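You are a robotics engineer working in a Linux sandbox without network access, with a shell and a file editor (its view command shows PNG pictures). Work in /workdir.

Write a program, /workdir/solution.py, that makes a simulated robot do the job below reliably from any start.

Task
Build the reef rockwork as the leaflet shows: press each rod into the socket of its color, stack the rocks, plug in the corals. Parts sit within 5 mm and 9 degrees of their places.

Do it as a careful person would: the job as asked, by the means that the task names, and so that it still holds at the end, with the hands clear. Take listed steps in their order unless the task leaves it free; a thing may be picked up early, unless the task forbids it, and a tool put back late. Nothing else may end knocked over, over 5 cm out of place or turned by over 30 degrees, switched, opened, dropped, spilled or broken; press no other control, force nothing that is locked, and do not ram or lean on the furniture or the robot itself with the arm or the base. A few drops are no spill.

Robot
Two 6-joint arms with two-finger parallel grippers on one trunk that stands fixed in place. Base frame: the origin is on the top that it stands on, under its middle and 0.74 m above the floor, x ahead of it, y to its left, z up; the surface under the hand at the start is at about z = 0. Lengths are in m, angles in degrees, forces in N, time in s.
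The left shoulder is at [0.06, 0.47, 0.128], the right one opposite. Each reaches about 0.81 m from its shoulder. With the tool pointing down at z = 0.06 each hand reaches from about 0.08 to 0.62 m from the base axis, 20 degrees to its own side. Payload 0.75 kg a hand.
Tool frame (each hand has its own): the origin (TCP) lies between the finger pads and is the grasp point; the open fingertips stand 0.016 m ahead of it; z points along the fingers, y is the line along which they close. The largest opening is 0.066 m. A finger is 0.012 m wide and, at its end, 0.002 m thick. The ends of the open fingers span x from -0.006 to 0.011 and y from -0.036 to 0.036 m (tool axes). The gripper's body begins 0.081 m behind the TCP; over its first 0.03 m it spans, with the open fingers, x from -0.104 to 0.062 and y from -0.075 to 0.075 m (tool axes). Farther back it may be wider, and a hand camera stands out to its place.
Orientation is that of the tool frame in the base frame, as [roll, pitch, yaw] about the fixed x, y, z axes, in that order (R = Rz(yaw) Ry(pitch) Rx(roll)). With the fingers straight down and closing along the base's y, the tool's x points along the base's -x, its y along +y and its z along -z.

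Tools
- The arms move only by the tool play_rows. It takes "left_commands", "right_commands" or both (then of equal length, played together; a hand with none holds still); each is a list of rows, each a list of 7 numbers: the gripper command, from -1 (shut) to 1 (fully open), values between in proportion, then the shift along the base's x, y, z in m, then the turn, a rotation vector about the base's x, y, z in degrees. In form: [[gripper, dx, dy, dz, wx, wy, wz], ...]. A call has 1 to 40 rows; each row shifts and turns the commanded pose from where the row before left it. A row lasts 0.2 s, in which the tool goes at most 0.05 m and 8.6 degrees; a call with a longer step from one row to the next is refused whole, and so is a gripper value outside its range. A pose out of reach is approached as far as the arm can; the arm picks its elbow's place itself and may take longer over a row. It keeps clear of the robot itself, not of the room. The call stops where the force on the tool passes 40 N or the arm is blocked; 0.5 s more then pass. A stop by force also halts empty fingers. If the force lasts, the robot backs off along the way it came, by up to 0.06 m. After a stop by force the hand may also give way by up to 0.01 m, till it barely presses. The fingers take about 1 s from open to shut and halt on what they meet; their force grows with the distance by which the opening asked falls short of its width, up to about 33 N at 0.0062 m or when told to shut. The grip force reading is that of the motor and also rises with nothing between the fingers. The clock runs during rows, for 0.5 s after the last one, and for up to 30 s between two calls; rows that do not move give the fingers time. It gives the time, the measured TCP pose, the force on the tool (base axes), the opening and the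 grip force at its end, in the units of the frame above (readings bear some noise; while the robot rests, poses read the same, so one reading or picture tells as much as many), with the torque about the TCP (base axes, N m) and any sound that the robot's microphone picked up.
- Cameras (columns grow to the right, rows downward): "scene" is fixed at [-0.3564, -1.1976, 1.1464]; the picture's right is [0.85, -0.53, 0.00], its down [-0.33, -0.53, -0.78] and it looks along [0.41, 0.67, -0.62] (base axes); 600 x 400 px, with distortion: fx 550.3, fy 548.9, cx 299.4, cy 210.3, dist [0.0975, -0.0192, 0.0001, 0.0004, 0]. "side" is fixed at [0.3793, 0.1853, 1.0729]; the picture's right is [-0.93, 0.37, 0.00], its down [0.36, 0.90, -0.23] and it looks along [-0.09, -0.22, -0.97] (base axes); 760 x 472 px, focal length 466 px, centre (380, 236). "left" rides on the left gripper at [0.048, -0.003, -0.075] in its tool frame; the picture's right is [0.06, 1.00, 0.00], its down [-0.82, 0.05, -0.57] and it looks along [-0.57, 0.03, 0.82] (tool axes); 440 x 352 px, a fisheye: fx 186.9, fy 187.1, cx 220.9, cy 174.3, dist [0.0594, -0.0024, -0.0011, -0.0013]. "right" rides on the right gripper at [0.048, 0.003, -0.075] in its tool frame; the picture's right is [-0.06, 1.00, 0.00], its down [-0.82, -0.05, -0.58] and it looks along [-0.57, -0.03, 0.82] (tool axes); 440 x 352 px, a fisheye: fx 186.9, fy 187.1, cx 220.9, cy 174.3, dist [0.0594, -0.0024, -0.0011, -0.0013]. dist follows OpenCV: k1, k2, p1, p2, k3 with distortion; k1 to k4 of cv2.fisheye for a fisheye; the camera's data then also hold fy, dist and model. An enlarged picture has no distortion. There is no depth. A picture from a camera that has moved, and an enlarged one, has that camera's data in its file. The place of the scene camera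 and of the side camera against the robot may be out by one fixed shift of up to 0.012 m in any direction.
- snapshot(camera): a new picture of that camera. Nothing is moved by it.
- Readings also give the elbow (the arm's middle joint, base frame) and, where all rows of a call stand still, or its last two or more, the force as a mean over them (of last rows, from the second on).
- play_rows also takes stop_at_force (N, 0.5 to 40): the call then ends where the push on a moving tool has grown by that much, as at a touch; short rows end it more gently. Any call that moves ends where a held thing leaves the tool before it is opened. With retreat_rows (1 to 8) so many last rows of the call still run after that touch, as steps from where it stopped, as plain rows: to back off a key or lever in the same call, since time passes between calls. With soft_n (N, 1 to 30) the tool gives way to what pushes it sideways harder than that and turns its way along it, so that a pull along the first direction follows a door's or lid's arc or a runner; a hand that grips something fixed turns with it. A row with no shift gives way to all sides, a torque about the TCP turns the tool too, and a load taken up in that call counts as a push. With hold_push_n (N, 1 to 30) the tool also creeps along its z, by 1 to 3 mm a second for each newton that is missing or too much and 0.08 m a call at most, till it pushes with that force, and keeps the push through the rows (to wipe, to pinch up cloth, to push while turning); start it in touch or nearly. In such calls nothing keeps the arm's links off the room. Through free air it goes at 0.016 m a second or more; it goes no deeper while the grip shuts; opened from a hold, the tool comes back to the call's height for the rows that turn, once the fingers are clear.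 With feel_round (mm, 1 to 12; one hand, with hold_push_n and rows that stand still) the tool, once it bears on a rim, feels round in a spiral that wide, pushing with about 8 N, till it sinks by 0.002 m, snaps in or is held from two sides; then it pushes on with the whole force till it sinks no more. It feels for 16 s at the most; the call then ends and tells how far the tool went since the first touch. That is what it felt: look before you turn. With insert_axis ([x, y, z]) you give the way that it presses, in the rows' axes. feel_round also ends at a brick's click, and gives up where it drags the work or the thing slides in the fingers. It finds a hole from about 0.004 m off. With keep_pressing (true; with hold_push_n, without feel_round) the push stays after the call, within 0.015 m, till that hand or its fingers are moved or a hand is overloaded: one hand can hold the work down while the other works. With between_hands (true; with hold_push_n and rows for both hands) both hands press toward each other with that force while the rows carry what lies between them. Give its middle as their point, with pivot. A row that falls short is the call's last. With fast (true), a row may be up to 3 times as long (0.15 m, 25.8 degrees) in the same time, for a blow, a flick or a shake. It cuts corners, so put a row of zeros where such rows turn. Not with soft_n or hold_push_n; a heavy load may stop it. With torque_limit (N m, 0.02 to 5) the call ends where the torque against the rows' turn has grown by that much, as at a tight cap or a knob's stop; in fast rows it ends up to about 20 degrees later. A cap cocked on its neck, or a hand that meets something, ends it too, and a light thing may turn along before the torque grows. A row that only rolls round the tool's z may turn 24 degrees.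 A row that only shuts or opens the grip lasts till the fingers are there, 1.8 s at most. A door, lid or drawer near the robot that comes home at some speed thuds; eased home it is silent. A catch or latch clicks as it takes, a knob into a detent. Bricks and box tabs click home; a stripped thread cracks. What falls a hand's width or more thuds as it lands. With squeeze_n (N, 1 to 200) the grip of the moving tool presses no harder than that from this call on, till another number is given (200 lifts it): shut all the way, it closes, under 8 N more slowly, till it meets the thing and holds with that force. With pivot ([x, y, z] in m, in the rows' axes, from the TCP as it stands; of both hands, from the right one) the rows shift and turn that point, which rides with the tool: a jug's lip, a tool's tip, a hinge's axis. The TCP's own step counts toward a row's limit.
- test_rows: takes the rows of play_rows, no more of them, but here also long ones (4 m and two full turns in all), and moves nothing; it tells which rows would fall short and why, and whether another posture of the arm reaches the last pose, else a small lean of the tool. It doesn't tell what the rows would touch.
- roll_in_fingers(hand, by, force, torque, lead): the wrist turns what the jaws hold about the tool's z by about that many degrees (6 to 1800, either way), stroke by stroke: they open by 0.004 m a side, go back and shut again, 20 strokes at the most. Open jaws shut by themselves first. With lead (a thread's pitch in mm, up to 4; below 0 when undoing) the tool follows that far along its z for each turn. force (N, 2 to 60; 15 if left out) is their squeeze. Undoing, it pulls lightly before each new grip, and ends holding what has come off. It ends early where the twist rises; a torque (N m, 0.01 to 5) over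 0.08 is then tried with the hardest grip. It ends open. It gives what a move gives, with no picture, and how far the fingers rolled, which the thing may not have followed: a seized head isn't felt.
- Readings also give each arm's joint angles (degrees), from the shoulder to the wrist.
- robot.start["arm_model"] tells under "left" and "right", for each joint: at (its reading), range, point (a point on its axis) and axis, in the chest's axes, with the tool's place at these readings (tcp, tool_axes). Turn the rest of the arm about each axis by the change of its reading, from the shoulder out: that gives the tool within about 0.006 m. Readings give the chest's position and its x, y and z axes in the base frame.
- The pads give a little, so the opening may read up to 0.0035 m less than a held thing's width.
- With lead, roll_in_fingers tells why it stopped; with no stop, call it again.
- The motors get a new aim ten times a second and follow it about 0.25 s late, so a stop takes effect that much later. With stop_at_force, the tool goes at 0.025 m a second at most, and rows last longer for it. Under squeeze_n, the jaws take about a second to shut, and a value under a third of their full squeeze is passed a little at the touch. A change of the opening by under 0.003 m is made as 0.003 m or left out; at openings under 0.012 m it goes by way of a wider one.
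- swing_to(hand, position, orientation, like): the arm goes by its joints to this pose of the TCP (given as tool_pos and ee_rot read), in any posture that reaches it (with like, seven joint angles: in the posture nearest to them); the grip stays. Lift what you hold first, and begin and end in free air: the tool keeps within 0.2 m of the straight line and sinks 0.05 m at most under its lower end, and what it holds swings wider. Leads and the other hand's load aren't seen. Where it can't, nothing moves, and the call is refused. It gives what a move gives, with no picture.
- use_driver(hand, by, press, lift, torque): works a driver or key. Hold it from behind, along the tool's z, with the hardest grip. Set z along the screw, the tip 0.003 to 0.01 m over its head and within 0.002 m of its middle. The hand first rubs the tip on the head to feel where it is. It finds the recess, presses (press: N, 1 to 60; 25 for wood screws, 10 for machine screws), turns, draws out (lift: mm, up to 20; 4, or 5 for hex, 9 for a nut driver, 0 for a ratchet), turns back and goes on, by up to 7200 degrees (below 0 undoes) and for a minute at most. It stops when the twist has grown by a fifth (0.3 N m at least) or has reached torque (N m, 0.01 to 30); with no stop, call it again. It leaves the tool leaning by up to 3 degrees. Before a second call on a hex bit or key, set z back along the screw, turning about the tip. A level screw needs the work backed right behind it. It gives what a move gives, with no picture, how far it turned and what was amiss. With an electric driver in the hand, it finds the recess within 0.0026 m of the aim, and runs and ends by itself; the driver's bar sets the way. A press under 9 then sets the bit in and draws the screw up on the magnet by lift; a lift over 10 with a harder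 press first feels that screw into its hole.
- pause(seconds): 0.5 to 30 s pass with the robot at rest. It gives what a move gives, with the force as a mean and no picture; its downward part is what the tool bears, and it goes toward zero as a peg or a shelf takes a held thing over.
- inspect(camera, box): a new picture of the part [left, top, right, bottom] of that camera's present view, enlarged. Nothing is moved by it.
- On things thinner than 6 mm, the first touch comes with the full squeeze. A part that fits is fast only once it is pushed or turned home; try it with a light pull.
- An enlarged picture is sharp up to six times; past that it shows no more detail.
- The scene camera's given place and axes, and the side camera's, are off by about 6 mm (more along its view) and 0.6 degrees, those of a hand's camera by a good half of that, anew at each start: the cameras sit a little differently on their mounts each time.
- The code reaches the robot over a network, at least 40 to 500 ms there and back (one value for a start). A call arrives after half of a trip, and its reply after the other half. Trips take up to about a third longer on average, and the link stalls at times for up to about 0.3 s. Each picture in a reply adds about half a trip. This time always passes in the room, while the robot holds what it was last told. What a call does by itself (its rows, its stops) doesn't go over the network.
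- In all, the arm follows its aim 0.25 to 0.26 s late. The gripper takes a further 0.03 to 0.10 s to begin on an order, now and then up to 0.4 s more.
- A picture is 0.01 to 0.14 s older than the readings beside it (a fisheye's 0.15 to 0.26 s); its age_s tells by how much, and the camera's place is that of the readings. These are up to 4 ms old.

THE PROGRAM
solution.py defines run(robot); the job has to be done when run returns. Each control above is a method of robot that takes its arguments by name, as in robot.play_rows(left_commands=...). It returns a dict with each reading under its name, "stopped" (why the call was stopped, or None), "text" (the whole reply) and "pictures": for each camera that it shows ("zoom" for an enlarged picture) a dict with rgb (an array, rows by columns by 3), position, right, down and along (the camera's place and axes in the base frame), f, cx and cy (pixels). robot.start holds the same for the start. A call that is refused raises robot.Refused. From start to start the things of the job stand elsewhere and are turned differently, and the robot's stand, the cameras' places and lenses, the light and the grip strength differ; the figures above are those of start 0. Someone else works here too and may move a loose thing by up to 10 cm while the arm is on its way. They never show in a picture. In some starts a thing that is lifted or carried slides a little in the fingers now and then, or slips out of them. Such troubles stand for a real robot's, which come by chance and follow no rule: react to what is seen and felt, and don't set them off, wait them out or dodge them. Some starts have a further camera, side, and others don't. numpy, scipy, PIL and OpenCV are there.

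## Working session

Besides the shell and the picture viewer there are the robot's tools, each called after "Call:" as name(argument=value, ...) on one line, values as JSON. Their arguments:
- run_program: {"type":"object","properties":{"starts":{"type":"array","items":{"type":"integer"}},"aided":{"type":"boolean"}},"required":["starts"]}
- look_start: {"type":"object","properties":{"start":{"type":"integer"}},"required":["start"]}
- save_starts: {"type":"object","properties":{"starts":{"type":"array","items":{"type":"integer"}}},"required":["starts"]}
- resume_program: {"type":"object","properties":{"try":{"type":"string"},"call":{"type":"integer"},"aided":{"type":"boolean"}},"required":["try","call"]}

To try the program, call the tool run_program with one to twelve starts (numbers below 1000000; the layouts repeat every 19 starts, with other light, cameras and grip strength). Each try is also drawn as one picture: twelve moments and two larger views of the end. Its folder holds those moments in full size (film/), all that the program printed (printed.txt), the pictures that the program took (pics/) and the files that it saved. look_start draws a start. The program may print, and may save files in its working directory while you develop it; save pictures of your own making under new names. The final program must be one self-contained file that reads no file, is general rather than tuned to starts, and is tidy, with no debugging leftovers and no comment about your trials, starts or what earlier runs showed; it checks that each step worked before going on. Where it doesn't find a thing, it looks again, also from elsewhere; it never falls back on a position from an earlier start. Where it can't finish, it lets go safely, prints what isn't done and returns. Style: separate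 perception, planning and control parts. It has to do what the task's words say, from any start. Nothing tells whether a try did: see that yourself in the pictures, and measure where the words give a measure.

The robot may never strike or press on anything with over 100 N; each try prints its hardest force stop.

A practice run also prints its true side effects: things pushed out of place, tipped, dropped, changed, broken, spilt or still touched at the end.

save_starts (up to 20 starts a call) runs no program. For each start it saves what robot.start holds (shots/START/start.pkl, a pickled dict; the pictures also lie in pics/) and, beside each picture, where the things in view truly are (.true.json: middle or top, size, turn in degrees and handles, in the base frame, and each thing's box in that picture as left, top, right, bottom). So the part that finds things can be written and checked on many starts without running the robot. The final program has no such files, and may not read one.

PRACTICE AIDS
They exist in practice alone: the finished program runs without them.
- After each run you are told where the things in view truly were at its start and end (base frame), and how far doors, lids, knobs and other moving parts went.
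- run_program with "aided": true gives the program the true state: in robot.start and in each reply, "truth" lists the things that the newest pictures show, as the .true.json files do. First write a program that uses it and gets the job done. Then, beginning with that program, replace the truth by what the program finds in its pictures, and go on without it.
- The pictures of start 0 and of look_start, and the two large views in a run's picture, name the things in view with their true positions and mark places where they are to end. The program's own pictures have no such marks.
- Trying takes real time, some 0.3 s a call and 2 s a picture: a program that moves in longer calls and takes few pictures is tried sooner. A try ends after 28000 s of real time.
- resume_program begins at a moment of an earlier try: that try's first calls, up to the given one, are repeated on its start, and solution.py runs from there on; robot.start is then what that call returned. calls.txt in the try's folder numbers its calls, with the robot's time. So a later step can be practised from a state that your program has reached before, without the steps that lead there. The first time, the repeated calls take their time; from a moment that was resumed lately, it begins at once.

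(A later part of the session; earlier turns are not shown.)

```bash
cd /workdir; cat dev/src/80_job.py dev/src/60_grasps.py
```

```text
# =============================================================================
# Control: the job
# =============================================================================

ENTERED = 0.005  # a part that has gone in so far stays there
SEARCH = ((0.0, 0.0), (0.0022, 0.0), (-0.0022, 0.0), (0.0, 0.002), (0.0, -0.002))  # along and across the camera's view
ATTEMPTS = 12


class Builder:
    """Puts in the parts one after the other, and checks each with the hand cameras."""

    def __init__(self, robot):
        self.robot = robot
        self.scene = Scene()
        self.crew = Crew(robot, self.scene)
        self.planner = Planner(self.scene, self.crew.models, self.crew.accepts)
        self.carry = None  # the one under way
        self.failures = (Trouble, robot.Refused)
        self.undone = list(self.scene.parts)

    def build(self):
        self.crew.prepare()
        for _ in range(2):
            while self.undone:
                self.install(self.undone[0])
                self.undone.pop(0)
            self.review()
            if not self.undone:
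                break

    def install(self, part):
        for attempt in range(1, ATTEMPTS + 1):
            try:
                if self.advance(part):
                    return
            except self.failures as trouble:
                print(f"{part.name}: {trouble}")
                part.placed = False
                if self.carry is not None:
                    self.planner.shun(self.carry)
                self.recover(let_go=attempt % 3 == 0)
        raise Trouble(f"the {part.name} could not be put in")

    def advance(self, part):
        """Does the next thing that a part needs; tells whether it now sits in its place."""
        for arm in self.crew.arms.values():
            if arm.load is part:
                return self.deliver(arm)
        self.carry = None
        side = None if part.placed else self.inspect(part)
        if part.placed and isinstance(part, Rock) and self.scene.seated(part):
            return True
        carry = self.planner.press(part) if part.placed and isinstance(part, Rod) else self.planner.carry(part, side)
        if carry is None:
            raise Trouble("no arm can take it")
        arm, self.carry = self.crew.take_turn(carry.side), carry
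        if part.placed:
            return self.press(arm, part, carry) if isinstance(part, Rod) else self.reseat(arm, part, carry)
        self.pick(arm, part, carry)
        if carry.final:
            return self.deliver(arm)
        self.set_down(arm, carry.target)
        return False

    def inspect(self, part):
        """Takes a close look at a part and at what is near it; tells which arm did."""
        if part.frame is None:
            self.crew.find_missing(self.crew.survey(vary=1.0))
        if part.frame is None:
            raise Trouble("not found")
        carry = self.planner.carry(part)
        if carry is None:
            arm, near = self.crew.take_turn("left" if part.frame[1, 3] > 0 else "right"), None
        else:
            arm = self.crew.take_turn(carry.side)
            near = arm.model.solve(shifted(carry.source @ carry.grasp, 0.08 * UP))
        arm.set_fingers(FULL_GAP)
        views = self.crew.look_round(arm, outline_points(part), [part], near, above=LOOSE_TOP + 0.01)
        fit = self.scene.engaged(part) and fit_placed(part, views, self.scene, part.frame)
        if fit:
            part.frame = fit.frame
        elif not track(part, views, self.scene):
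            part.frame = None
            raise Trouble("it is not where it was")
        track_neighbours(part, views, self.scene)
        part.placed = self.scene.engaged(part)
        return arm.side

    def grasp(self, arm, part, carry):
        """Closes the fingers on a part, after a last look from straight above it."""
        rise = approach_height(part, carry.source, carry.grasp)
        arm.set_fingers(part.opening)
        self.crew.travel(arm, arm.model.solve(shifted(carry.source @ carry.grasp, rise * UP)))
        view = self.crew.look(arm, apply(carry.source, part.cloud), 15)
        fit = fit_close(part, view, self.scene, carry.source)
        if not convincing(fit):
            raise Trouble("it has moved")
        part.frame = nearest(part.equivalents(fit.frame), carry.source)
        tool = part.frame @ carry.grasp
        arm.settle(shifted(tool, rise * UP), PAD, within=0.0012)
        if not arm.line(shifted(tool, 0.0015 * UP), step=0.01, free=False):
            arm.bear_down(tool, PAD, TOUCH, past=-0.0008)
        if norm(apply(arm.tool, PAD) - apply(tool, PAD)) > 0.005:
            raise Trouble("the fingers met something")
        arm.set_fingers(0.0)
        if not part.grip[0] < arm.gap < part.grip[1]:
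            raise Trouble("the fingers missed it")
        arm.held = arm.grasped = inverse(arm.tool) @ part.frame
        arm.held[1, 3] = inverse(carry.grasp)[1, 3]
        arm.load, arm.target = part, carry.target
        part.frame, part.placed = None, False
        return rise

    def pick(self, arm, part, carry):
        rise = self.grasp(arm, part, carry)
        self.lift(arm, max(rise, 0.045))
        self.measure_load(arm)

    def lift(self, arm, height):
        """Goes straight up, as far as the arm can."""
        for share in (1.0, 0.75, 0.5, 0.25):
            target = shifted(arm.aimed, share * height * UP)
            if arm.model.slack(arm.model.solve(target)) > -rad(2.5):
                return arm.line(target, step=0.012, free=False)

    def measure_load(self, arm):
        """Looks where the part sits in the fingers."""
        view = self.crew.look_at_load(arm)
        if arm.gap < arm.load.grip[0]:
            raise Trouble("it slipped out of the fingers")
        fit, slid = fit_held(arm.load, view, arm.grasped)
        arm.held = inverse(view.tool) @ fit.frame
        arm.grasped = arm.held if slid else arm.grasped

    def deliver(self, arm):
        """Brings the held part to its place and lets go; tells whether it sits there."""
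        part = arm.load
        for _ in range(2):
            self.sight_supports(arm, self.hover_pose(arm))
            self.crew.travel(arm, arm.model.solve(self.hover_pose(arm)))
            if not plate_has_moved(self.crew.look(arm), self.scene):
                break
        for offset in SEARCH:
            self.measure_load(arm)
            view = heading_of(apply(arm.tool, PAD) - arm.model.camera(arm.motors)[:3, 3])
            goal = shifted(self.seat_pose(arm), about(2, view) @ (*offset, 0.0))
            arm.settle(shifted(goal @ inverse(arm.held), (part.depth + 0.004) * UP), arm.held[:3, 3])
            home = self.insert(arm, goal)
            height = arm.load_frame[2, 3] - goal[2, 3]
            if height < part.depth - ENTERED:
                self.release(arm, shifted(goal, max(height, 0.0) * UP), placed=True)
                return self.check(arm, part) and home
            self.lift(arm, part.depth + 0.005 - height)
        raise Trouble("it does not go in")

    def seat_pose(self, arm):
        """The held part's goal, turned as planned if the part's turn is free."""
        goal = nearest(arm.load.equivalents(self.scene.goal(arm.load)), arm.target)
        if arm.model.slack(arm.model.solve(goal @ inverse(arm.held))) < 0:
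            goals, merit = self.planner.at_seat(arm.side, arm.load, inverse(arm.held)[None])
            if not np.isfinite(merit[0]):
                self.put_aside(arm)
                raise Trouble("its place is out of reach with this grip")
            goal = arm.target = goals[0]
        return goal

    def hover_pose(self, arm):
        return shifted(self.seat_pose(arm) @ inverse(arm.held), (arm.load.depth + CLEAR_ABOVE) * UP)

    def sight_supports(self, arm, hover):
        """Measures what the held part is to go into or onto; follows the plate if that has been moved."""
        scene, part, near = self.scene, arm.load, arm.model.solve(hover)
        for attempt in range(3):
            points = np.vstack([entry + lathe((0.013, 0.0), (0.005, -0.012), count=4) for entry in scene.entries(part)])
            self.crew.take_turn(arm.side)
            views = self.crew.look_round(arm, points, part.supports, near, above=scene.top() + 0.012, margin=16)
            if fit_supports(part, views, scene):
                return
            track(scene.plate, self.crew.survey(vary=min(attempt, 1)), scene)
        raise Trouble("its place was not found")

    def insert(self, arm, goal):
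        """Lowers the held part toward its goal; tells whether it was pressed home."""
        part, is_rock = arm.load, isinstance(arm.load, Rock)
        home = arm.bear_down(goal @ inverse(arm.held), arm.held[:3, 3], part.forces,
                             part.depth - part.lead_in, 0.015 if is_rock else 0.0)
        if not home or arm.gap < part.grip[0]:
            self.measure_load(arm)
        return home or is_rock

    def set_down(self, arm, frame):
        """Puts the held part on the table."""
        self.crew.travel(arm, arm.model.solve(shifted(frame @ inverse(arm.held), 0.05 * UP)))
        self.measure_load(arm)
        arm.line(shifted(frame @ inverse(arm.held), 0.012 * UP), step=0.012)
        self.lower_and_release(arm, frame)

    def lower_and_release(self, arm, frame):
        arm.bear_down(shifted(frame @ inverse(arm.held), -0.004 * UP), arm.held[:3, 3], TOUCH)
        self.release(arm, arm.load_frame, placed=False)

    def put_aside(self, arm):
        """Puts the held part on the table nearby or, failing that, on whatever is under it."""
        stop = self.planner.nearest_stop(arm.side, arm.load, inverse(arm.held), arm.tool[:3, 3])
        if stop is not None:
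            return self.set_down(arm, stop)
        self.lower_and_release(arm, shifted(arm.load_frame, -apply(arm.load_frame, arm.load.cloud)[:, 2].min() * UP))

    def release(self, arm, frame, placed):
        part, arm.load = arm.load, None
        part.frame, part.placed = frame, placed
        arm.set_fingers(part.opening)
        self.lift(arm, approach_height(part, frame, inverse(arm.held)) + 0.01)

    def check(self, arm, part):
        """Looks whether a part that has just been put in sits in its place."""
        scene = self.scene
        views = self.crew.look_round(arm, outline_points(part), [part], margin=25, slope=45)
        part.placed = False
        fit = fit_placed(part, views, scene, part.frame)
        if fit is None:
            raise Trouble("it is not where it was put")
        part.frame = fit.frame
        if not scene.seated(part):
            fit_plate(part.middle, views, scene)
        part.placed = scene.engaged(part)
        if scene.seated(part) and isinstance(part, Rod):
            part.frame = scene.goal(part)
        return scene.seated(part)

    def reseat(self, arm, part, carry):
        """Takes a part that is in or on its supports again, and brings it home."""
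        self.grasp(arm, part, carry)
        goal = self.seat_pose(arm)
        if isinstance(part, Rock):
            height = arm.load_frame[2, 3] - goal[2, 3]
            arm.line(shifted(goal @ inverse(arm.held), (height + 0.004) * UP), free=False)
        home = self.insert(arm, goal)
        self.release(arm, shifted(goal, max(arm.load_frame[2, 3] - goal[2, 3], 0.0) * UP), placed=True)
        return self.check(arm, part) and home

    def press(self, arm, rod, carry):
        """Presses a rod home by its top, with the shut fingers."""
        top, tool = apply(inverse(carry.grasp), UP * rod.height), carry.source @ carry.grasp
        arm.set_fingers(0.0)
        self.crew.travel(arm, arm.model.solve(shifted(tool, 0.025 * UP)))
        arm.settle(shifted(tool, 0.005 * UP), top, within=0.0008, tries=5)
        home = arm.bear_down(shifted(tool, (rod.seat[2, 3] - rod.frame[2, 3]) * UP), top, rod.forces)
        self.lift(arm, 0.04)
        arm.set_fingers(rod.opening)
        rod.frame = self.scene.goal(rod)
        return self.check(arm, rod) and home

    def review(self):
        """Looks at the corals once more: they are only in their places if all that is under them is."""
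        scene = self.scene
        corals = [part for part in scene.parts if isinstance(part, Coral)]
        arm = min(self.crew.arms.values(), key=lambda each: norm(each.tool[:3, 3] - scene.plate.middle))
        points = np.vstack([outline_points(coral) for coral in corals])
        views = self.crew.look_round(arm, points, corals, above=scene.top() + 0.02, margin=12)
        for coral in corals:
            fit = fit_built(coral, views, scene, coral.frame, 0.001)
            if fit.seen > 0.5 and not convincing(fit, 0.35):
                coral.placed = False
                self.undone.append(coral)

    def recover(self, let_go):
        """Brings the hands clear of the work, with nothing in them if `let_go` says so."""
        for arm in self.crew.arms.values():
            try:
                arm.wait()
                if arm.load is not None and arm.gap < arm.load.grip[0]:
                    arm.load = None
                if arm.load is None and arm.opening == 0.0:
                    arm.set_fingers(min(max(arm.gap + 0.02, 0.036), FULL_GAP))
                arm.aimed = arm.tool
                if arm.tool[2, 3] < 0.2:
                    self.lift(arm, 0.05)
                if arm.load is not None and let_go:
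                    self.put_aside(arm)
            except self.failures as trouble:
                print(f"{arm.side} arm: {trouble}")

    def withdraw(self):
        for arm in sorted(self.crew.arms.values(), key=lambda each: each.tool[2, 3]):
            try:
                self.crew.rest(arm)
            except self.failures as trouble:
                print(f"{arm.side} arm: {trouble}")


def run(robot):
    builder = Builder(robot)
    try:
        builder.build()
    except builder.failures as trouble:
        print(f"Stopped: {trouble}")
        builder.recover(let_go=True)
    builder.withdraw()
    names = ", ".join(part.name for part in builder.undone)
    print(f"Not done: {names}." if names else "The rockwork is built.")
# =============================================================================
# Planning: grasps, and who carries a part where
# =============================================================================

PAD = np.array([0.002, 0.0, 0.008])  # the point between the fingers that bears on a part
CLEAR_ABOVE = 0.014  # how far a part or the fingers are kept over what they are about to meet


def pad_grasp(point, heading, pitch, roll=0.0):
    rotation = hand_rotation(heading, rad(pitch), rad(roll))
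    return pose(np.asarray(point) - rotation @ PAD, rotation)


def overhang(pitch):
    """How far the fingers' ends reach below the pad's point."""
    return 0.008 * np.cos(rad(pitch)) + (0.0075 if pitch > 0 else -0.005) * np.sin(rad(pitch))


def grasps_of(part):
    """Tool poses in the part's frame, and their costs."""
    pitches = (-55, -47, -40, -33, -20, 0, 10, 20, 30, 38, 45, 52, 60, 68)
    if isinstance(part, Rod):
        # The shallow grasps take a lying rod without the fingers meeting the table.
        found = [(pad_grasp((0, 0, part.height - 0.022), 0.0, pitch), abs(pitch - 18) / 40) for pitch in pitches]
        found += [(pad_grasp((way * (0.004 - overhang(pitch - 90 * way)), 0, part.height - 0.026), 0.0, pitch),
                   2 + abs(pitch - 18) / 40) for way in (-1, 1) for pitch in pitches if way * pitch > 30]
    elif isinstance(part, Coral):
        found = [(pad_grasp((0, 0, DISC_BOTTOM + 0.0017 + overhang(pitch)), 0.0, pitch), abs(pitch - 24) / 40)
                 for pitch in pitches]
        # These take a lying coral from above, to lay it down where there is more room.
        found += [(pad_grasp((0, 0, DISC_TOP - 0.0025), 0.0, pitch), 4.0) for pitch in (-115, -100, -85, 85, 100, 115)]
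    else:
        found = [(pad_grasp((0, 0, part.height / 2), heading, pitch, roll), abs(pitch - 5) / 40 + abs(roll) / 8)
                 for heading in (0.0, np.pi) for pitch in (-25, -12, 0, 10, 20, 30, 40) for roll in (-8, 0, 8)]
        # Grasps near one end, leaning toward it, for a rock that lies in a tight place.
        found += [(pad_grasp((way * np.cos(heading) * -share * part.size[0], 0, part.height * 0.55), heading, way * pitch, roll),
                   1 + 10 * share + pitch / 40 + abs(roll) / 8)
                  for heading, way, share, pitch, roll in itertools.product(
                      (0.0, np.pi), (-1, 1), (0.08, 0.18), (15, 30, 45, 58), (-14, -7, 0, 7, 14))]
    return np.array([grasp for grasp, _ in found]), np.array([cost for _, cost in found])


def approach_height(part, frame, grasp):
    """How far over a grasp the hand has to be for its fingers to clear the part."""
    return max(apply(frame, part.cloud)[:, 2].max() - apply(frame @ grasp, PAD)[2] + 0.01 + CLEAR_ABOVE, 0.04)


@dataclass
class Carry:
    """One arm takes a part from one frame to another, which is its seat or a stop on the table."""
    side: str
    grasp: np.ndarray
    source: np.ndarray
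    target: np.ndarray
    final: bool


class Planner:
    """Plans with the scene as it is known, and with the idle arm at rest."""

    def __init__(self, scene, models, accepts):
        """accepts(side, joints) tells whether the robot would go to a posture."""
        self.scene, self.models, self.accepts = scene, {model.side: model for model in models}, accepts
        self.shunned = {side: [] for side in self.models}  # postures that have failed, and how much that counts

    def space(self, side, part, touched=()):
        idle = next(model for model in self.models.values() if model.side != side)
        blocks = trunk_blocks(self.models.values()) + arm_blocks(idle, polar_posture(idle, *REST))
        return Space(self.models[side], blocks + self.scene.blocks([part, *touched]), part.opening, None,
                     [block for thing in touched for block in thing.blocks()])

    def rate_grasps(self, space, frames, grasps, rise):
        """For each grasp, the best of the part's frames and its merit.

        The hand must be able to go straight up from there by `rise`; where it cannot, the merit is -inf.
        """
        tools = (frames[None] @ grasps[:, None]).reshape(-1, 4, 4)
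        postures = np.array([space.model.solve(shifted(tools, height * UP)) for height in np.linspace(0.0, rise, 4)])
        slack = np.minimum(space.model.slack(postures).min(axis=0), rad(20))
        clear = np.where((slack > 0) & (np.ptp(postures, axis=0).max(axis=-1) < rad(60)), 0.015, -1.0)
        own = np.zeros(len(tools))
        for q in postures:
            live = clear > 0.001
            if live.any():
                clear[live] = np.minimum(clear[live], space.clearance(q[live]))
                own[live] = np.minimum(own[live], space.own_clearance(q[live]) - 0.004)
        merit = 2 * np.sqrt(np.abs(clear) / 0.015) + slack / rad(20) + own / 0.008 - np.abs(postures[0]) @ (0, 0, 0, 0.3, 0, 0.1)
        for q, weight in self.shunned[space.model.side]:
            merit[np.abs(postures[0] - q).max(axis=1) < rad(4)] -= weight
        merit = np.where((clear > 0.001) & (own > -0.026), merit, -np.inf).reshape(len(grasps), -1)
        return frames[merit.argmax(axis=1)], merit.max(axis=1)

    def at_source(self, side, part, grasps):
        rise = max(approach_height(part, part.frame, grasps[0]), 0.05)
        touched = [part, *part.supports] if part.placed and isinstance(part, Coral) else [part]
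        return self.rate_grasps(self.space(side, part, touched), part.equivalents(part.frame), grasps, rise)

    def at_seat(self, side, part, grasps):
        space = self.space(side, part, part.supports if isinstance(part, Coral) else ())
        return self.rate_grasps(space, part.equivalents(self.scene.goal(part)), grasps, max(part.depth + CLEAR_ABOVE, 0.045))

    def stops(self, part, postures, near):
        """Frames in which the part can be put on a free piece of table, the nearest first."""
        spots = np.stack(np.meshgrid(np.arange(0.08, 0.52, 0.025), np.arange(-0.45, 0.46, 0.025), [0.01]), -1).reshape(-1, 3)
        blocks = self.scene.blocks([part]) + trunk_blocks(self.models.values())
        room = np.min([block.distance(spots) for block in blocks], axis=0)
        for index in np.argsort(norm(spots - near) - 2 * np.minimum(room, 0.07)):
            frames = shifted(postures[::len(postures) // 16 + 1], spots[index] * (1, 1, 0))
            points = apply(frames, part.spheres[:, :3])
            free = np.min([(block.distance(points) - part.spheres[:, 3]).min(axis=1) for block in blocks], axis=0) > 0.018
            if free.any():
                yield frames[free]

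    def at_stop(self, side, part, frames, grasps):
        """For each of a stop's frames, and for each grasp: the equivalent frame to use and its merit."""
        space = self.space(side, part)
        return zip(*(self.rate_grasps(space, part.equivalents(frame), grasps, 0.055) for frame in frames))

    def shun(self, carry, weight=0.7):
        for frame in (carry.source, carry.target):
            self.shunned[carry.side].append((self.models[carry.side].solve(frame @ carry.grasp), weight))

    def carry(self, part, rather=None):
        """The next carry that brings a part to its seat or to where it can be taken anew, or None."""
        for _ in range(30):
            carry = self.best_carry(part, rather)
            if carry is None:
                break
            space = self.space(carry.side, part)
            q = space.model.solve(carry.source @ carry.grasp)
            if space.own_clearance(q)[0] > 0.008 or self.accepts(carry.side, q):
                return carry
            self.shunned[carry.side].append((q, np.inf))
        return None

    def best_carry(self, part, rather):
        grasps, costs = grasps_of(part)
        takes = {side: self.at_source(side, part, grasps) for side in self.models}
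        puts = {side: self.at_seat(side, part, grasps) for side in self.models}
        merits = {side: takes[side][1] + puts[side][1] - costs for side in self.models}
        side = max(merits, key=lambda each: merits[each].max() + (each == rather))
        best = np.argmax(merits[side])
        if np.isfinite(merits[side][best]):
            return Carry(side, grasps[best], takes[side][0][best], puts[side][0][best], True)
        giver = max(takes, key=lambda each: (takes[each][1] - costs).max())
        taker = max(puts, key=lambda each: (puts[each][1] - costs).max())
        first, second = (np.flatnonzero(np.isfinite(rating[1])) for rating in (takes[giver], puts[taker]))
        if not len(first) or not len(second):
            return None
        middle = (self.models[giver].shoulder + self.models[taker].shoulder) / 2 * (1, 1, 0) + (0.2, 0.0, 0.0)
        options = []
        for frames in itertools.islice(self.stops(part, part.steady_postures(), middle), 150):
            targets, giving = self.at_stop(giver, part, frames, grasps[first])
            giving = np.array(giving) + (takes[giver][1] - costs)[first]
            usable = np.flatnonzero(np.isfinite(giving.max(axis=1)))
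            if len(usable):
                taking = np.array(list(self.at_stop(taker, part, frames[usable], grasps[second]))[1])
                taking = (taking + (puts[taker][1] - costs)[second]).max(axis=1)
                for index, merit in zip(usable[np.isfinite(taking)], taking[np.isfinite(taking)]):
                    best = np.argmax(giving[index])
                    options.append((merit + giving[index, best], Carry(
                        giver, grasps[first[best]], takes[giver][0][first[best]], targets[index][best], False)))
            if len(options) > 12:
                break
        return max(options, key=lambda option: option[0])[1] if options else None

    def press(self, rod):
        """How to set the ends of the shut fingers on top of a rod, or None."""
        pitches = np.array([0, 10, 20, 30, 40])
        rotations = hand_rotation(0.0, rad(pitches))
        ends = np.array([(0.007 if pitch else 0.0025, 0.0, 0.016) for pitch in pitches])
        grasps = pose(UP * rod.height - np.einsum("nij,nj->ni", rotations, ends), rotations)
        ratings = {side: self.at_source(side, rod, grasps) for side in self.models}
        side = max(ratings, key=lambda each: (ratings[each][1] - pitches / 15).max())
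        frames, merits = ratings[side]
        best = np.argmax(merits - pitches / 15)
        return Carry(side, grasps[best], frames[best], frames[best], True) if np.isfinite(merits[best]) else None

    def nearest_stop(self, side, part, grasp, near):
        """A frame on the table in which a part that is held with this grasp can be put down."""
        for postures in (part.steady_postures(), np.array(part.postures())):
            for frames in itertools.islice(self.stops(part, postures, near), 60):
                targets, merits = self.at_stop(side, part, frames, grasp[None])
                if np.isfinite(np.max(merits)):
                    return targets[np.argmax(merits)][0]
        return None
```

```bash
cd /workdir; cat dev/src/28_parts.py dev/src/47_track.py
```

```text
# =============================================================================
# The things of the job. A thing's frame lies in the middle of its underside.
# =============================================================================

class Thing:
    """Something that stands on the table; its frame is None until it has been found."""
    placed = False

    def __init__(self, name, colour, size):
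        self.name, self.colour, self.size = name, colour, np.array(size)
        self.frame = None
        self.cloud = box_corners(self.size * (-0.5, -0.5, 0.0), self.size * (0.5, 0.5, 1.0))
        self.shape = [Block(pose(UP * self.height / 2), self.size / 2)]

    @property
    def height(self):
        return self.size[2]

    @property
    def middle(self):
        return apply(self.frame, UP * self.height / 2)

    def patches(self):
        """The convex pieces by whose colours it is recognised."""
        return [(self.cloud, self.colour)]

    def contours(self, frame, eye):
        return [Contour(*hull_contour(apply(frame, self.cloud), eye, 0.004), coloured(self.colour), 0.0005)]

    def blocks(self, frame=None):
        frame = self.frame if frame is None else frame
        return [Block(frame @ block.frame, block.half, block.radius) for block in self.shape]

    def lookalikes(self, frame):
        """Frames in which it would look much the same."""
        return []

    def postures(self):
        """The frames in which it can lie at the origin of a level top."""
        return self.turned(np.eye(3), np.pi)

    def turned(self, rotation, span=2 * np.pi):
        cloud = self.cloud @ rotation.T
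        middle = np.r_[(rotation @ UP)[:2] * self.height / 2, cloud[:, 2].min()]
        step = min(rad(15), 0.012 / norm((cloud - middle)[:, :2]).max())
        return [flat_pose(0.0, 0.0, yaw) @ pose(-middle, rotation) for yaw in np.arange(0.0, span, step)]


class Plate(Thing):
    """The base plate; it is recognised together with the parts that have been put on it."""

    def __init__(self, parts):
        super().__init__("plate", "plate", PLATE_SIZE)
        self.parts = parts

    def built(self, frame):
        return [(part, frame @ inverse(self.frame) @ part.frame) for part in self.parts if part.placed]

    def patches(self):
        rings = [(socket + lathe((RING_RADIUS, -0.001), (RING_RADIUS, 0.001)), colour) for socket, colour in zip(SOCKETS, SOCKET_X)]
        rocks = [(apply(frame, part.cloud), part.colour) for part, frame in self.built(pose()) if isinstance(part, Rock)]
        return super().patches() + rings + rocks

    def contours(self, frame, eye):
        built = self.built(frame)
        own = super().contours(frame, eye) + [ring_contour(frame, socket, colour, eye) for socket, colour in zip(SOCKETS, SOCKET_X)]
        contours = []
        for thing, found in [(self, own)] + [(part, part.contours(place, eye)) for part, place in built]:
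            hiding = [block for part, place in built if part is not thing for block in part.blocks(place)]
            hiding += self.blocks(shifted(frame, -0.001 * UP)) if thing is not self else []
            contours += [contour.past(hiding, eye) for contour in found]
        return contours

    def postures(self):
        if self.frame is None:
            return self.turned(np.eye(3))
        return [flat_pose(0.0, 0.0, heading_of(self.frame[:3, 0]) + rad(turned)) for turned in range(-40, 41, 4)]


class Holder(Thing):
    """A wooden slab with three collars."""

    def __init__(self):
        super().__init__("holder", "wood", HOLDER_SIZE)
        self.shape += [Block(pose((x, 0.0, COLLAR_TOP / 2)), (0.003, 0.003, COLLAR_TOP / 2 - 0.009), 0.009) for x in COLLAR_X]


class Leaflet(Thing):
    """A card folded like a tent, with its ridge along x."""

    def __init__(self):
        super().__init__("leaflet", "white", LEAFLET_SIZE)
        self.footprint = self.cloud * (1.0, 1.0, 0.02)
        self.cloud[self.cloud[:, 2] > 0, 1] *= 0.02
        width, depth, height = self.size
        self.shape = [Block(pose((0.0, side * depth / 4, height / 2), about(0, side * np.arctan2(depth / 2, height))),
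                            (width / 2, 0.002, np.hypot(depth / 2, height) / 2), 0.005) for side in (-1, 1)]

    def patches(self):
        return [(self.footprint, self.colour)]


class Part(Thing):
    """A part of the rockwork; `seat` is its place in the plate's frame."""
    supports = ()  # the things that it goes into or onto
    depth = 0.0    # how far it slides into or onto them
    lead_in = 0.005  # over this much of that way it may still sit on a rim
    forces = (13.0, 30.0)  # the most with which it is pressed there, and farther in
    opening, grip = FULL_GAP, (0.0, FULL_GAP)  # the fingers' gap to come near it, and when they hold it

    def __init__(self, name, colour, size, sockets, level):
        super().__init__(name, colour, size)
        self.sockets = sockets
        self.seat = pose((np.mean([SOCKET_X[socket] for socket in sockets]), 0.0, level))

    def equivalents(self, frame):
        """Frames in which the part looks and serves the same."""
        return frame[None]

    def steady_postures(self):
        """The postures in which it is best put down."""
        return pose()[None]


class RoundPart(Part):
    """A part whose turn about its own axis does not matter."""

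    def equivalents(self, frame):
        if tilt_of(frame) < rad(15):
            return frame @ pose(rotation=about(2, rad(np.arange(0, 360, 15))))
        level = unit(np.cross(UP, frame[:3, 2]))
        frame = pose(frame[:3, 3], np.c_[np.cross(level, frame[:3, 2]), level, frame[:3, 2]])
        return frame @ pose(rotation=about(2, np.array([0.0, np.pi])))


class Rod(RoundPart):
    opening, grip = 0.036, (0.004, 0.014)

    def __init__(self, colour, length):
        super().__init__(colour + " rod", colour, (2 * ROD_RADIUS, 2 * ROD_RADIUS, length), [colour],
                         PLATE_SIZE[2] - SOCKET_DEPTH)
        self.cloud = lathe((ROD_RADIUS - 0.0015, 0.0), (ROD_RADIUS, 0.002),
                           (ROD_RADIUS, length - 0.002), (ROD_RADIUS - 0.0015, length))
        self.spheres = np.array([(0.0, 0.0, z, ROD_RADIUS) for z in np.linspace(ROD_RADIUS, length, 10)])
        self.shape = [Block(pose(UP * length / 2), (0.0, 0.0, length / 2 - 0.003), ROD_RADIUS)]

    def contours(self, frame, eye):
        return [Contour(*hull_contour(apply(frame, self.cloud), eye, 0.0015), coloured(self.colour), 0.00025)]

    def postures(self):
        return [pose(), *self.steady_postures()]

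    def steady_postures(self):
        return np.array(self.turned(about(1, np.pi / 2), np.pi))

    def equivalents(self, frame):
        frames = super().equivalents(frame)
        if tilt_of(frame) < rad(15):
            return frames
        return np.vstack([frames, frames @ pose(UP * self.height, about(0, np.pi))])


class Coral(RoundPart):
    """A stem, a disc and a crown, whose outline is given as pairs of radius and height."""
    opening, grip, lead_in, forces = 0.046, (0.017, 0.03), 0.0017, (20.0, 28.0)

    def __init__(self, name, colour, crown, socket, rock_top):
        super().__init__(name, colour, (2 * DISC_RADIUS, 2 * DISC_RADIUS, crown[-1][1]), [socket], rock_top - DISC_BOTTOM)
        self.stem = lathe((ROD_RADIUS - 0.0015, 0.0), (ROD_RADIUS, 0.003), (ROD_RADIUS, DISC_BOTTOM))
        self.disc = lathe((DISC_RADIUS - 0.001, DISC_BOTTOM), (DISC_RADIUS, DISC_BOTTOM + 0.001),
                          (DISC_RADIUS, DISC_TOP - 0.001), (DISC_RADIUS - 0.001, DISC_TOP))
        self.crown = lathe(*crown, count=16)
        self.cloud = np.vstack([self.stem, self.disc, self.crown])
        self.spheres = np.array([(0.0, 0.0, 0.005, 0.005), (0.0, 0.0, 0.022, 0.013), (0.0, 0.0, self.height - 0.012, 0.013)])
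        middle = (DISC_BOTTOM + self.height) / 2
        self.shape = [Block(pose(UP * DISC_BOTTOM / 2), (0.0, 0.0, DISC_BOTTOM / 2 - 0.004), ROD_RADIUS),
                      Block(pose(UP * middle), (0.005, 0.005, middle - DISC_BOTTOM - 0.008), 0.008)]

    def patches(self):
        return [(self.crown, self.colour), (self.disc, "plug")]

    def contours(self, frame, eye):
        pieces = [apply(frame, piece) for piece in (self.stem, self.disc, self.crown)]
        looks = ((coloured("plug"), 0.00025, 0.001), (coloured("plug", self.colour), 0.00025, 0.001),
                 (coloured(self.colour), 0.0015, 0.002))
        contours = []
        for piece, (inside, spread, spacing) in zip(pieces, looks):
            points, normals = hull_contour(piece, eye, spacing)
            free = ~np.any([covered(points + 0.0007 * normals, other, eye) for other in pieces if other is not piece], axis=0)
            contours.append(Contour(points[free], normals[free], inside, spread))
        return contours

    def postures(self):
        return [*self.steady_postures(), *self.turned(about(1, rad(55)))]

    def steady_postures(self):
        return np.array([pose(), *self.turned(about(1, rad(98)))])


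class Rock(Part):
    opening, grip, forces = FULL_GAP, (0.018, 0.063), (5.0, 5.0)

    def __init__(self, name, colour, size, sockets, level):
        super().__init__(name, colour, size, sockets, level)
        self.holes = np.array([(SOCKET_X[socket] - self.seat[0, 3], 0.0, self.height) for socket in sockets])
        table = np.frombuffer(bytes.fromhex(ROCK_OUTLINES[name]), np.uint8).reshape(len(ROCK_LEVELS), -1) / 200
        rings = CubicSpline(np.linspace(0, 1, table.shape[1] + 1), np.c_[table, table[:, 0]], axis=1,
                            bc_type="periodic")(np.arange(256) / 256)
        levels = np.linspace(0.0, 1.0, 21)
        radii = np.array([np.interp(levels, ROCK_LEVELS, column) for column in rings.T]).T
        surface = (radii[..., None] * circle(0.5, count=256) + levels[:, None, None] * UP) * self.size
        self.surface, self.cloud = surface.reshape(-1, 3), surface[::4, ::8].reshape(-1, 3)
        radius = min(self.size[1:]) / 2
        self.spheres = np.array([(x, y, self.height / 2, radius)
                                 for x in np.linspace(-1, 1, 7) * (self.size[0] / 2 - radius)
                                 for y in np.array([-1, 1]) * (self.size[1] / 2 - radius)])
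        self.shape = [Block(pose(UP * self.height / 2), self.size / 2 - 0.014, 0.014)]

    def contours(self, frame, eye):
        frame = frame @ pose(-ROCK_BEVEL * UP)
        surface = apply(frame, self.surface)
        contours = [Contour(*loop_contour(surface[outermost(surface, eye, 110)], eye), coloured(self.colour), 0.0004)]
        facing = unit(eye - frame[:3, 3]) @ frame[:3, 2]
        for hole in self.holes if abs(facing) > 0.6 else ():
            contours.append(Contour(*rim_contour(frame, hole * (1, 1, facing > 0), HOLE_RADIUS, eye), dark, 0.0004, 0.004))
        return contours

    def lookalikes(self, frame):
        middle = UP * self.height / 2
        return [frame @ pose(middle, about(axis, np.pi)) @ pose(-middle) for axis in range(3)]

    def postures(self):
        return [frame for roll in (0, 90, 180, 270) for frame in self.turned(about(0, rad(roll)))]

    def steady_postures(self):
        return np.array(self.turned(np.eye(3)))


def leaflet_parts():
    """The parts in the leaflet's order, each with the height at which it comes to sit."""
    top = dict.fromkeys(SOCKET_X, PLATE_SIZE[2])
    parts = [Rod("orange", 0.1), Rod("yellow", 0.068), Rod("green", 0.082)]
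    for name, colour, size, sockets in (
            ("white rock", "white", (0.089, 0.058, 0.042), ["orange"]),
            ("beige rock", "beige", (0.076, 0.056, 0.042), ["yellow"]),
            ("purple rock", "purple", (0.075, 0.053, 0.05), ["green"]),
            ("long arch rock", "white", (0.168, 0.05, 0.03), ["orange", "yellow"]),
            ("pink rock", "pink", (0.067, 0.048, 0.032), ["orange"]),
            ("grey rock", "grey", (0.06, 0.049, 0.036), ["green"])):
        parts.append(Rock(name, colour, size, sockets, top[sockets[0]]))
        top.update({socket: top[socket] + size[2] for socket in sockets})
    for name, colour, crown, socket in (
            ("teal staghorn coral", "teal", ((0.005, DISC_TOP), (0.011, 0.042), (0.004, 0.055)), "orange"),
            ("orange polyp coral", "orange", ((0.0085, DISC_TOP), (0.013, 0.0345), (0.01, 0.038)), "yellow"),
            ("green brain coral", "green",
             ((0.0128, DISC_TOP), (0.013, 0.028), (0.0112, 0.035), (0.007, 0.0408), (0.002, 0.043)), "green")):
        parts.append(Coral(name, colour, crown, socket, top[socket]))
    return parts


class Scene:
    """What is known about where everything is."""

    def __init__(self):
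        self.parts = leaflet_parts()
        self.plate, self.holders, self.leaflet = Plate(self.parts), [Holder(), Holder()], Leaflet()
        rods, rocks = {}, {}
        for part in self.parts:
            if isinstance(part, Rod):
                part.supports, part.depth, rods[part.colour] = [self.plate], SOCKET_DEPTH, part
            elif isinstance(part, Rock):
                part.supports = [rods[socket] for socket in part.sockets]
                part.depth = max(rod.seat[2, 3] + rod.height for rod in part.supports) - part.seat[2, 3]
                rocks.update(dict.fromkeys(part.sockets, part))
            else:
                part.supports, part.depth = [rocks[part.sockets[0]]], DISC_BOTTOM

    @property
    def things(self):
        """Everything, the larger things before the smaller ones of like colours."""
        return [self.plate, self.leaflet, *self.holders, *sorted(self.parts, key=lambda part: -part.size.max())]

    def known(self, without=()):
        return [thing for thing in self.things if thing.frame is not None and thing not in without]

    def blocks(self, without=()):
        return [block for thing in self.known(without) for block in thing.blocks()]

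    def hiding(self, thing):
        """The blocks that may hide a thing."""
        return self.blocks([thing, *(part for part in self.parts if part.placed and thing is self.plate)])

    def ground(self, points):
        """The height of what a part would stand on at these points."""
        heights = np.zeros(points.shape[:-1])
        for thing in [self.plate, *self.holders]:
            if thing.frame is not None:
                inside = np.all(np.abs(apply(inverse(thing.frame), points)[..., :2]) < thing.size[:2] / 2, axis=-1)
                heights[inside] = thing.height
        return heights

    def resting(self, thing):
        """A thing's frame, set level on its ground if it stands about upright."""
        x, y, z = thing.frame[:3, 3]
        ground = self.ground(thing.frame[None, :3, 3])[0] if isinstance(thing, Part) else 0.0
        if isinstance(thing, Part) and (thing.placed or tilt_of(thing.frame) > rad(8) or abs(z - ground) > 0.008):
            return thing.frame
        return flat_pose(x, y, heading_of(thing.frame[:3, 0]), ground)

    def entries(self, part):
        """The mouths of the holes, or the tops of the rods, at which a part goes in or on."""
        if isinstance(part, Rock):
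            return np.array([apply(rod.frame, UP * rod.height) for rod in part.supports])
        support, nominal = part.supports[0], part.seat[:3, 3] + UP * part.depth
        return apply(support.frame, [nominal - (support.seat[:3, 3] if support is not self.plate else 0.0)])

    def goal(self, part):
        """Where a part is to end, going by where its supports are."""
        return flat_pose(*self.entries(part).mean(axis=0)[:2], heading_of(self.plate.frame[:3, 0]), part.seat[2, 3])

    def ready(self, thing):
        """Whether it is a part whose supports are in place."""
        return isinstance(thing, Part) and all(support is self.plate or support.placed for support in thing.supports)

    def top(self):
        """The height of what has been built."""
        return max([self.plate.height] + [part.frame[2, 3] + part.height for part in self.parts if part.placed])

    def offset(self, part):
        """How far a part is from its goal: sideways, upward, and by what angle."""
        goal = self.goal(part)
        frame = nearest(part.equivalents(part.frame), goal)
        step = difference(goal, frame)
        return norm(step[:2]), step[2], tilt_of(frame) if isinstance(part, RoundPart) else norm(step[3:])

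    def engaged(self, part):
        """Whether a part has entered its hole or been threaded on its rods."""
        sideways, upward, _ = self.offset(part)
        return sideways < 0.006 and -0.006 < upward < part.depth - 0.003 and tilt_of(part.frame) < rad(15)

    def seated(self, part):
        sideways, upward, angle = self.offset(part)
        return sideways < 0.0045 and -0.004 < upward < (0.003 if isinstance(part, Rock) else 0.002) and angle < rad(5)

    def move(self, thing, frame):
        """Takes a new pose of a thing; the plate carries what has been built."""
        for part in self.parts:
            if thing is self.plate and part.placed:
                part.frame = frame @ inverse(thing.frame) @ part.frame
        thing.frame = frame
# =============================================================================
# Perception: keeping the scene up to date
# =============================================================================

MOVED_BY = 0.13  # how far a loose thing may have been moved


def convincing(fit, least=0.45):
    return fit is not None and fit.count > 20 and fit.agreement > least


def outline_points(thing):
    """The corners of the box round a thing."""
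    return apply(thing.frame, box_corners(thing.size * (-0.45, -0.45, 0.05), thing.size * (0.45, 0.45, 1.0)))


def track(thing, views, scene, least_seen=0.0):
    """Fits a known thing anew, or finds where it has been moved; tells whether the views show it."""
    fit = fit_thing(thing, views, scene, scene.resting(thing))
    if fit.seen < least_seen:
        return False
    fit = right_way_round(thing, views, scene, fit)
    if fit.agreement < 0.65:
        moved = locate(thing, views, scene, area_round(thing, MOVED_BY))
        fit = moved if convincing(moved) and moved.agreement > fit.agreement + 0.1 else fit
    if convincing(fit):
        scene.move(thing, fit.frame)
    return convincing(fit)


def track_neighbours(part, views, scene):
    plate = scene.plate.frame
    for thing in scene.known([scene.leaflet, part]):
        if not thing.placed and min(block.distance(part.middle) for block in thing.blocks()) < 0.12:
            track(thing, views, scene, least_seen=0.55)
    if norm(difference(plate, scene.plate.frame)[:2]) < 0.006:  # it was measured better before
        scene.move(scene.plate, plate)


def fit_close(part, view, scene, guess):
    """Refines the pose of a part that is about to be grasped."""
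    lean = 0.03 if tilt_of(guess) > rad(10) else 0.012
    return fit_pose(part.contours, [view], guess, (0.004, 0.004, 0.002, lean, lean, 0.05), (0.006, 0.003, 0.002, 0.0015),
                    pivot=apply(guess, UP * part.height / 2), blocks=scene.hiding(part))


def fit_held(part, view, held):
    """Fits a part that was taken at `held` in the tool frame; also tells whether it has slid from there."""
    def attempt(step, spreads, reaches):
        return fit_pose(part.contours, [view], view.tool @ nudged(held, step, PAD), spreads, reaches,
                        axes=view.tool[:3, :3], pivot=apply(view.tool, PAD))

    firm = attempt(np.zeros(6), (0.0012, 0.0015, 0.0012, 0.02, 0.02, 0.02), (0.004, 0.002, 0.0015))
    pitches = (0.0,) if firm.agreement > 0.7 else (0.0, -0.25, 0.25, -0.5, 0.5)
    loose = min((attempt(np.r_[0, 0, 0, 0, pitch, 0], (0.006, 0.002, 0.006, 0.04, 0.2, 0.04), (0.01, 0.005, 0.002, 0.0015))
                 for pitch in pitches), key=lambda fit: fit.misfit)
    slid = loose.misfit < 0.8 * firm.misfit - 0.00003
    return (loose if slid else firm), slid


def fit_plate(point, views, scene):
    """Refines the pose of the plate, with what it carries, from views of the place round a point."""
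    plate = scene.plate
    fit = fit_pose(plate.contours, views, plate.frame, (0.004, 0.004, 0.0, 0.0, 0.0, 0.012), pivot=point, blocks=scene.hiding(plate))
    if convincing(fit):
        scene.move(plate, fit.frame)
    return fit


def fit_built(part, views, scene, guess, play=0.003):
    """Fits a part that is in or on its supports, or nearly."""
    spreads = (play, play, play, 8 * play, 8 * play, 30 * play)
    hiding = scene.blocks([part, *(support for support in part.supports if isinstance(support, Rod))])
    return fit_pose(part.contours, views, guess, spreads, (2 * play, 0.003, 0.002, 0.0015), blocks=hiding)


def fit_placed(part, views, scene, guess):
    """The fit of a part that has been put in its place, or None if the views do not show it there."""
    if not isinstance(part, Coral):
        fit = fit_built(part, views, scene, guess)
        return fit if convincing(fit) else None
    # A coral's disc shows poorly on pale rock, so it is only sought along the axis of its hole.
    fit = max((fit_pose(part.contours, views, shifted(scene.goal(part), height * UP), (0.001, 0.001, 0.002, 0.02, 0.02, 0.0),
                        (0.002, 0.0015), blocks=scene.hiding(part)) for height in (0.0, 0.004, 0.008)),
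              key=lambda each: each.agreement)
    return fit if convincing(fit, 0.35) else None


def plate_has_moved(view, scene):
    """Whether a view shows that the plate's rings, and the parts on it, are not where they were."""
    fit = fit_pose(lambda frame, eye: scene.plate.contours(frame, eye)[1:], [view], scene.plate.frame,
                   np.full(6, 0.0005), (0.0015,), blocks=scene.hiding(scene.plate))
    return fit.count > 30 and fit.agreement < 0.3


def fit_supports(part, views, scene):
    """Refines the poses of what a part goes into or onto; tells whether the views show it."""
    fit_plate(scene.entries(part).mean(axis=0), views, scene)
    if isinstance(part, Rod):
        return convincing(fit_pose(ring_contours(part.colour), views, pose(scene.entries(part)[0]), np.full(6, 0.0005), (0.0015,)))
    fits = [fit_built(support, views, scene, support.frame, 0.0015) for support in part.supports]
    if isinstance(part, Coral) and convincing(fits[0]):
        part.supports[0].frame = fits[0].frame
    return all(convincing(fit) and norm(difference(fit.frame, support.frame)[:2]) < 0.003
               for fit, support in zip(fits, part.supports))
```

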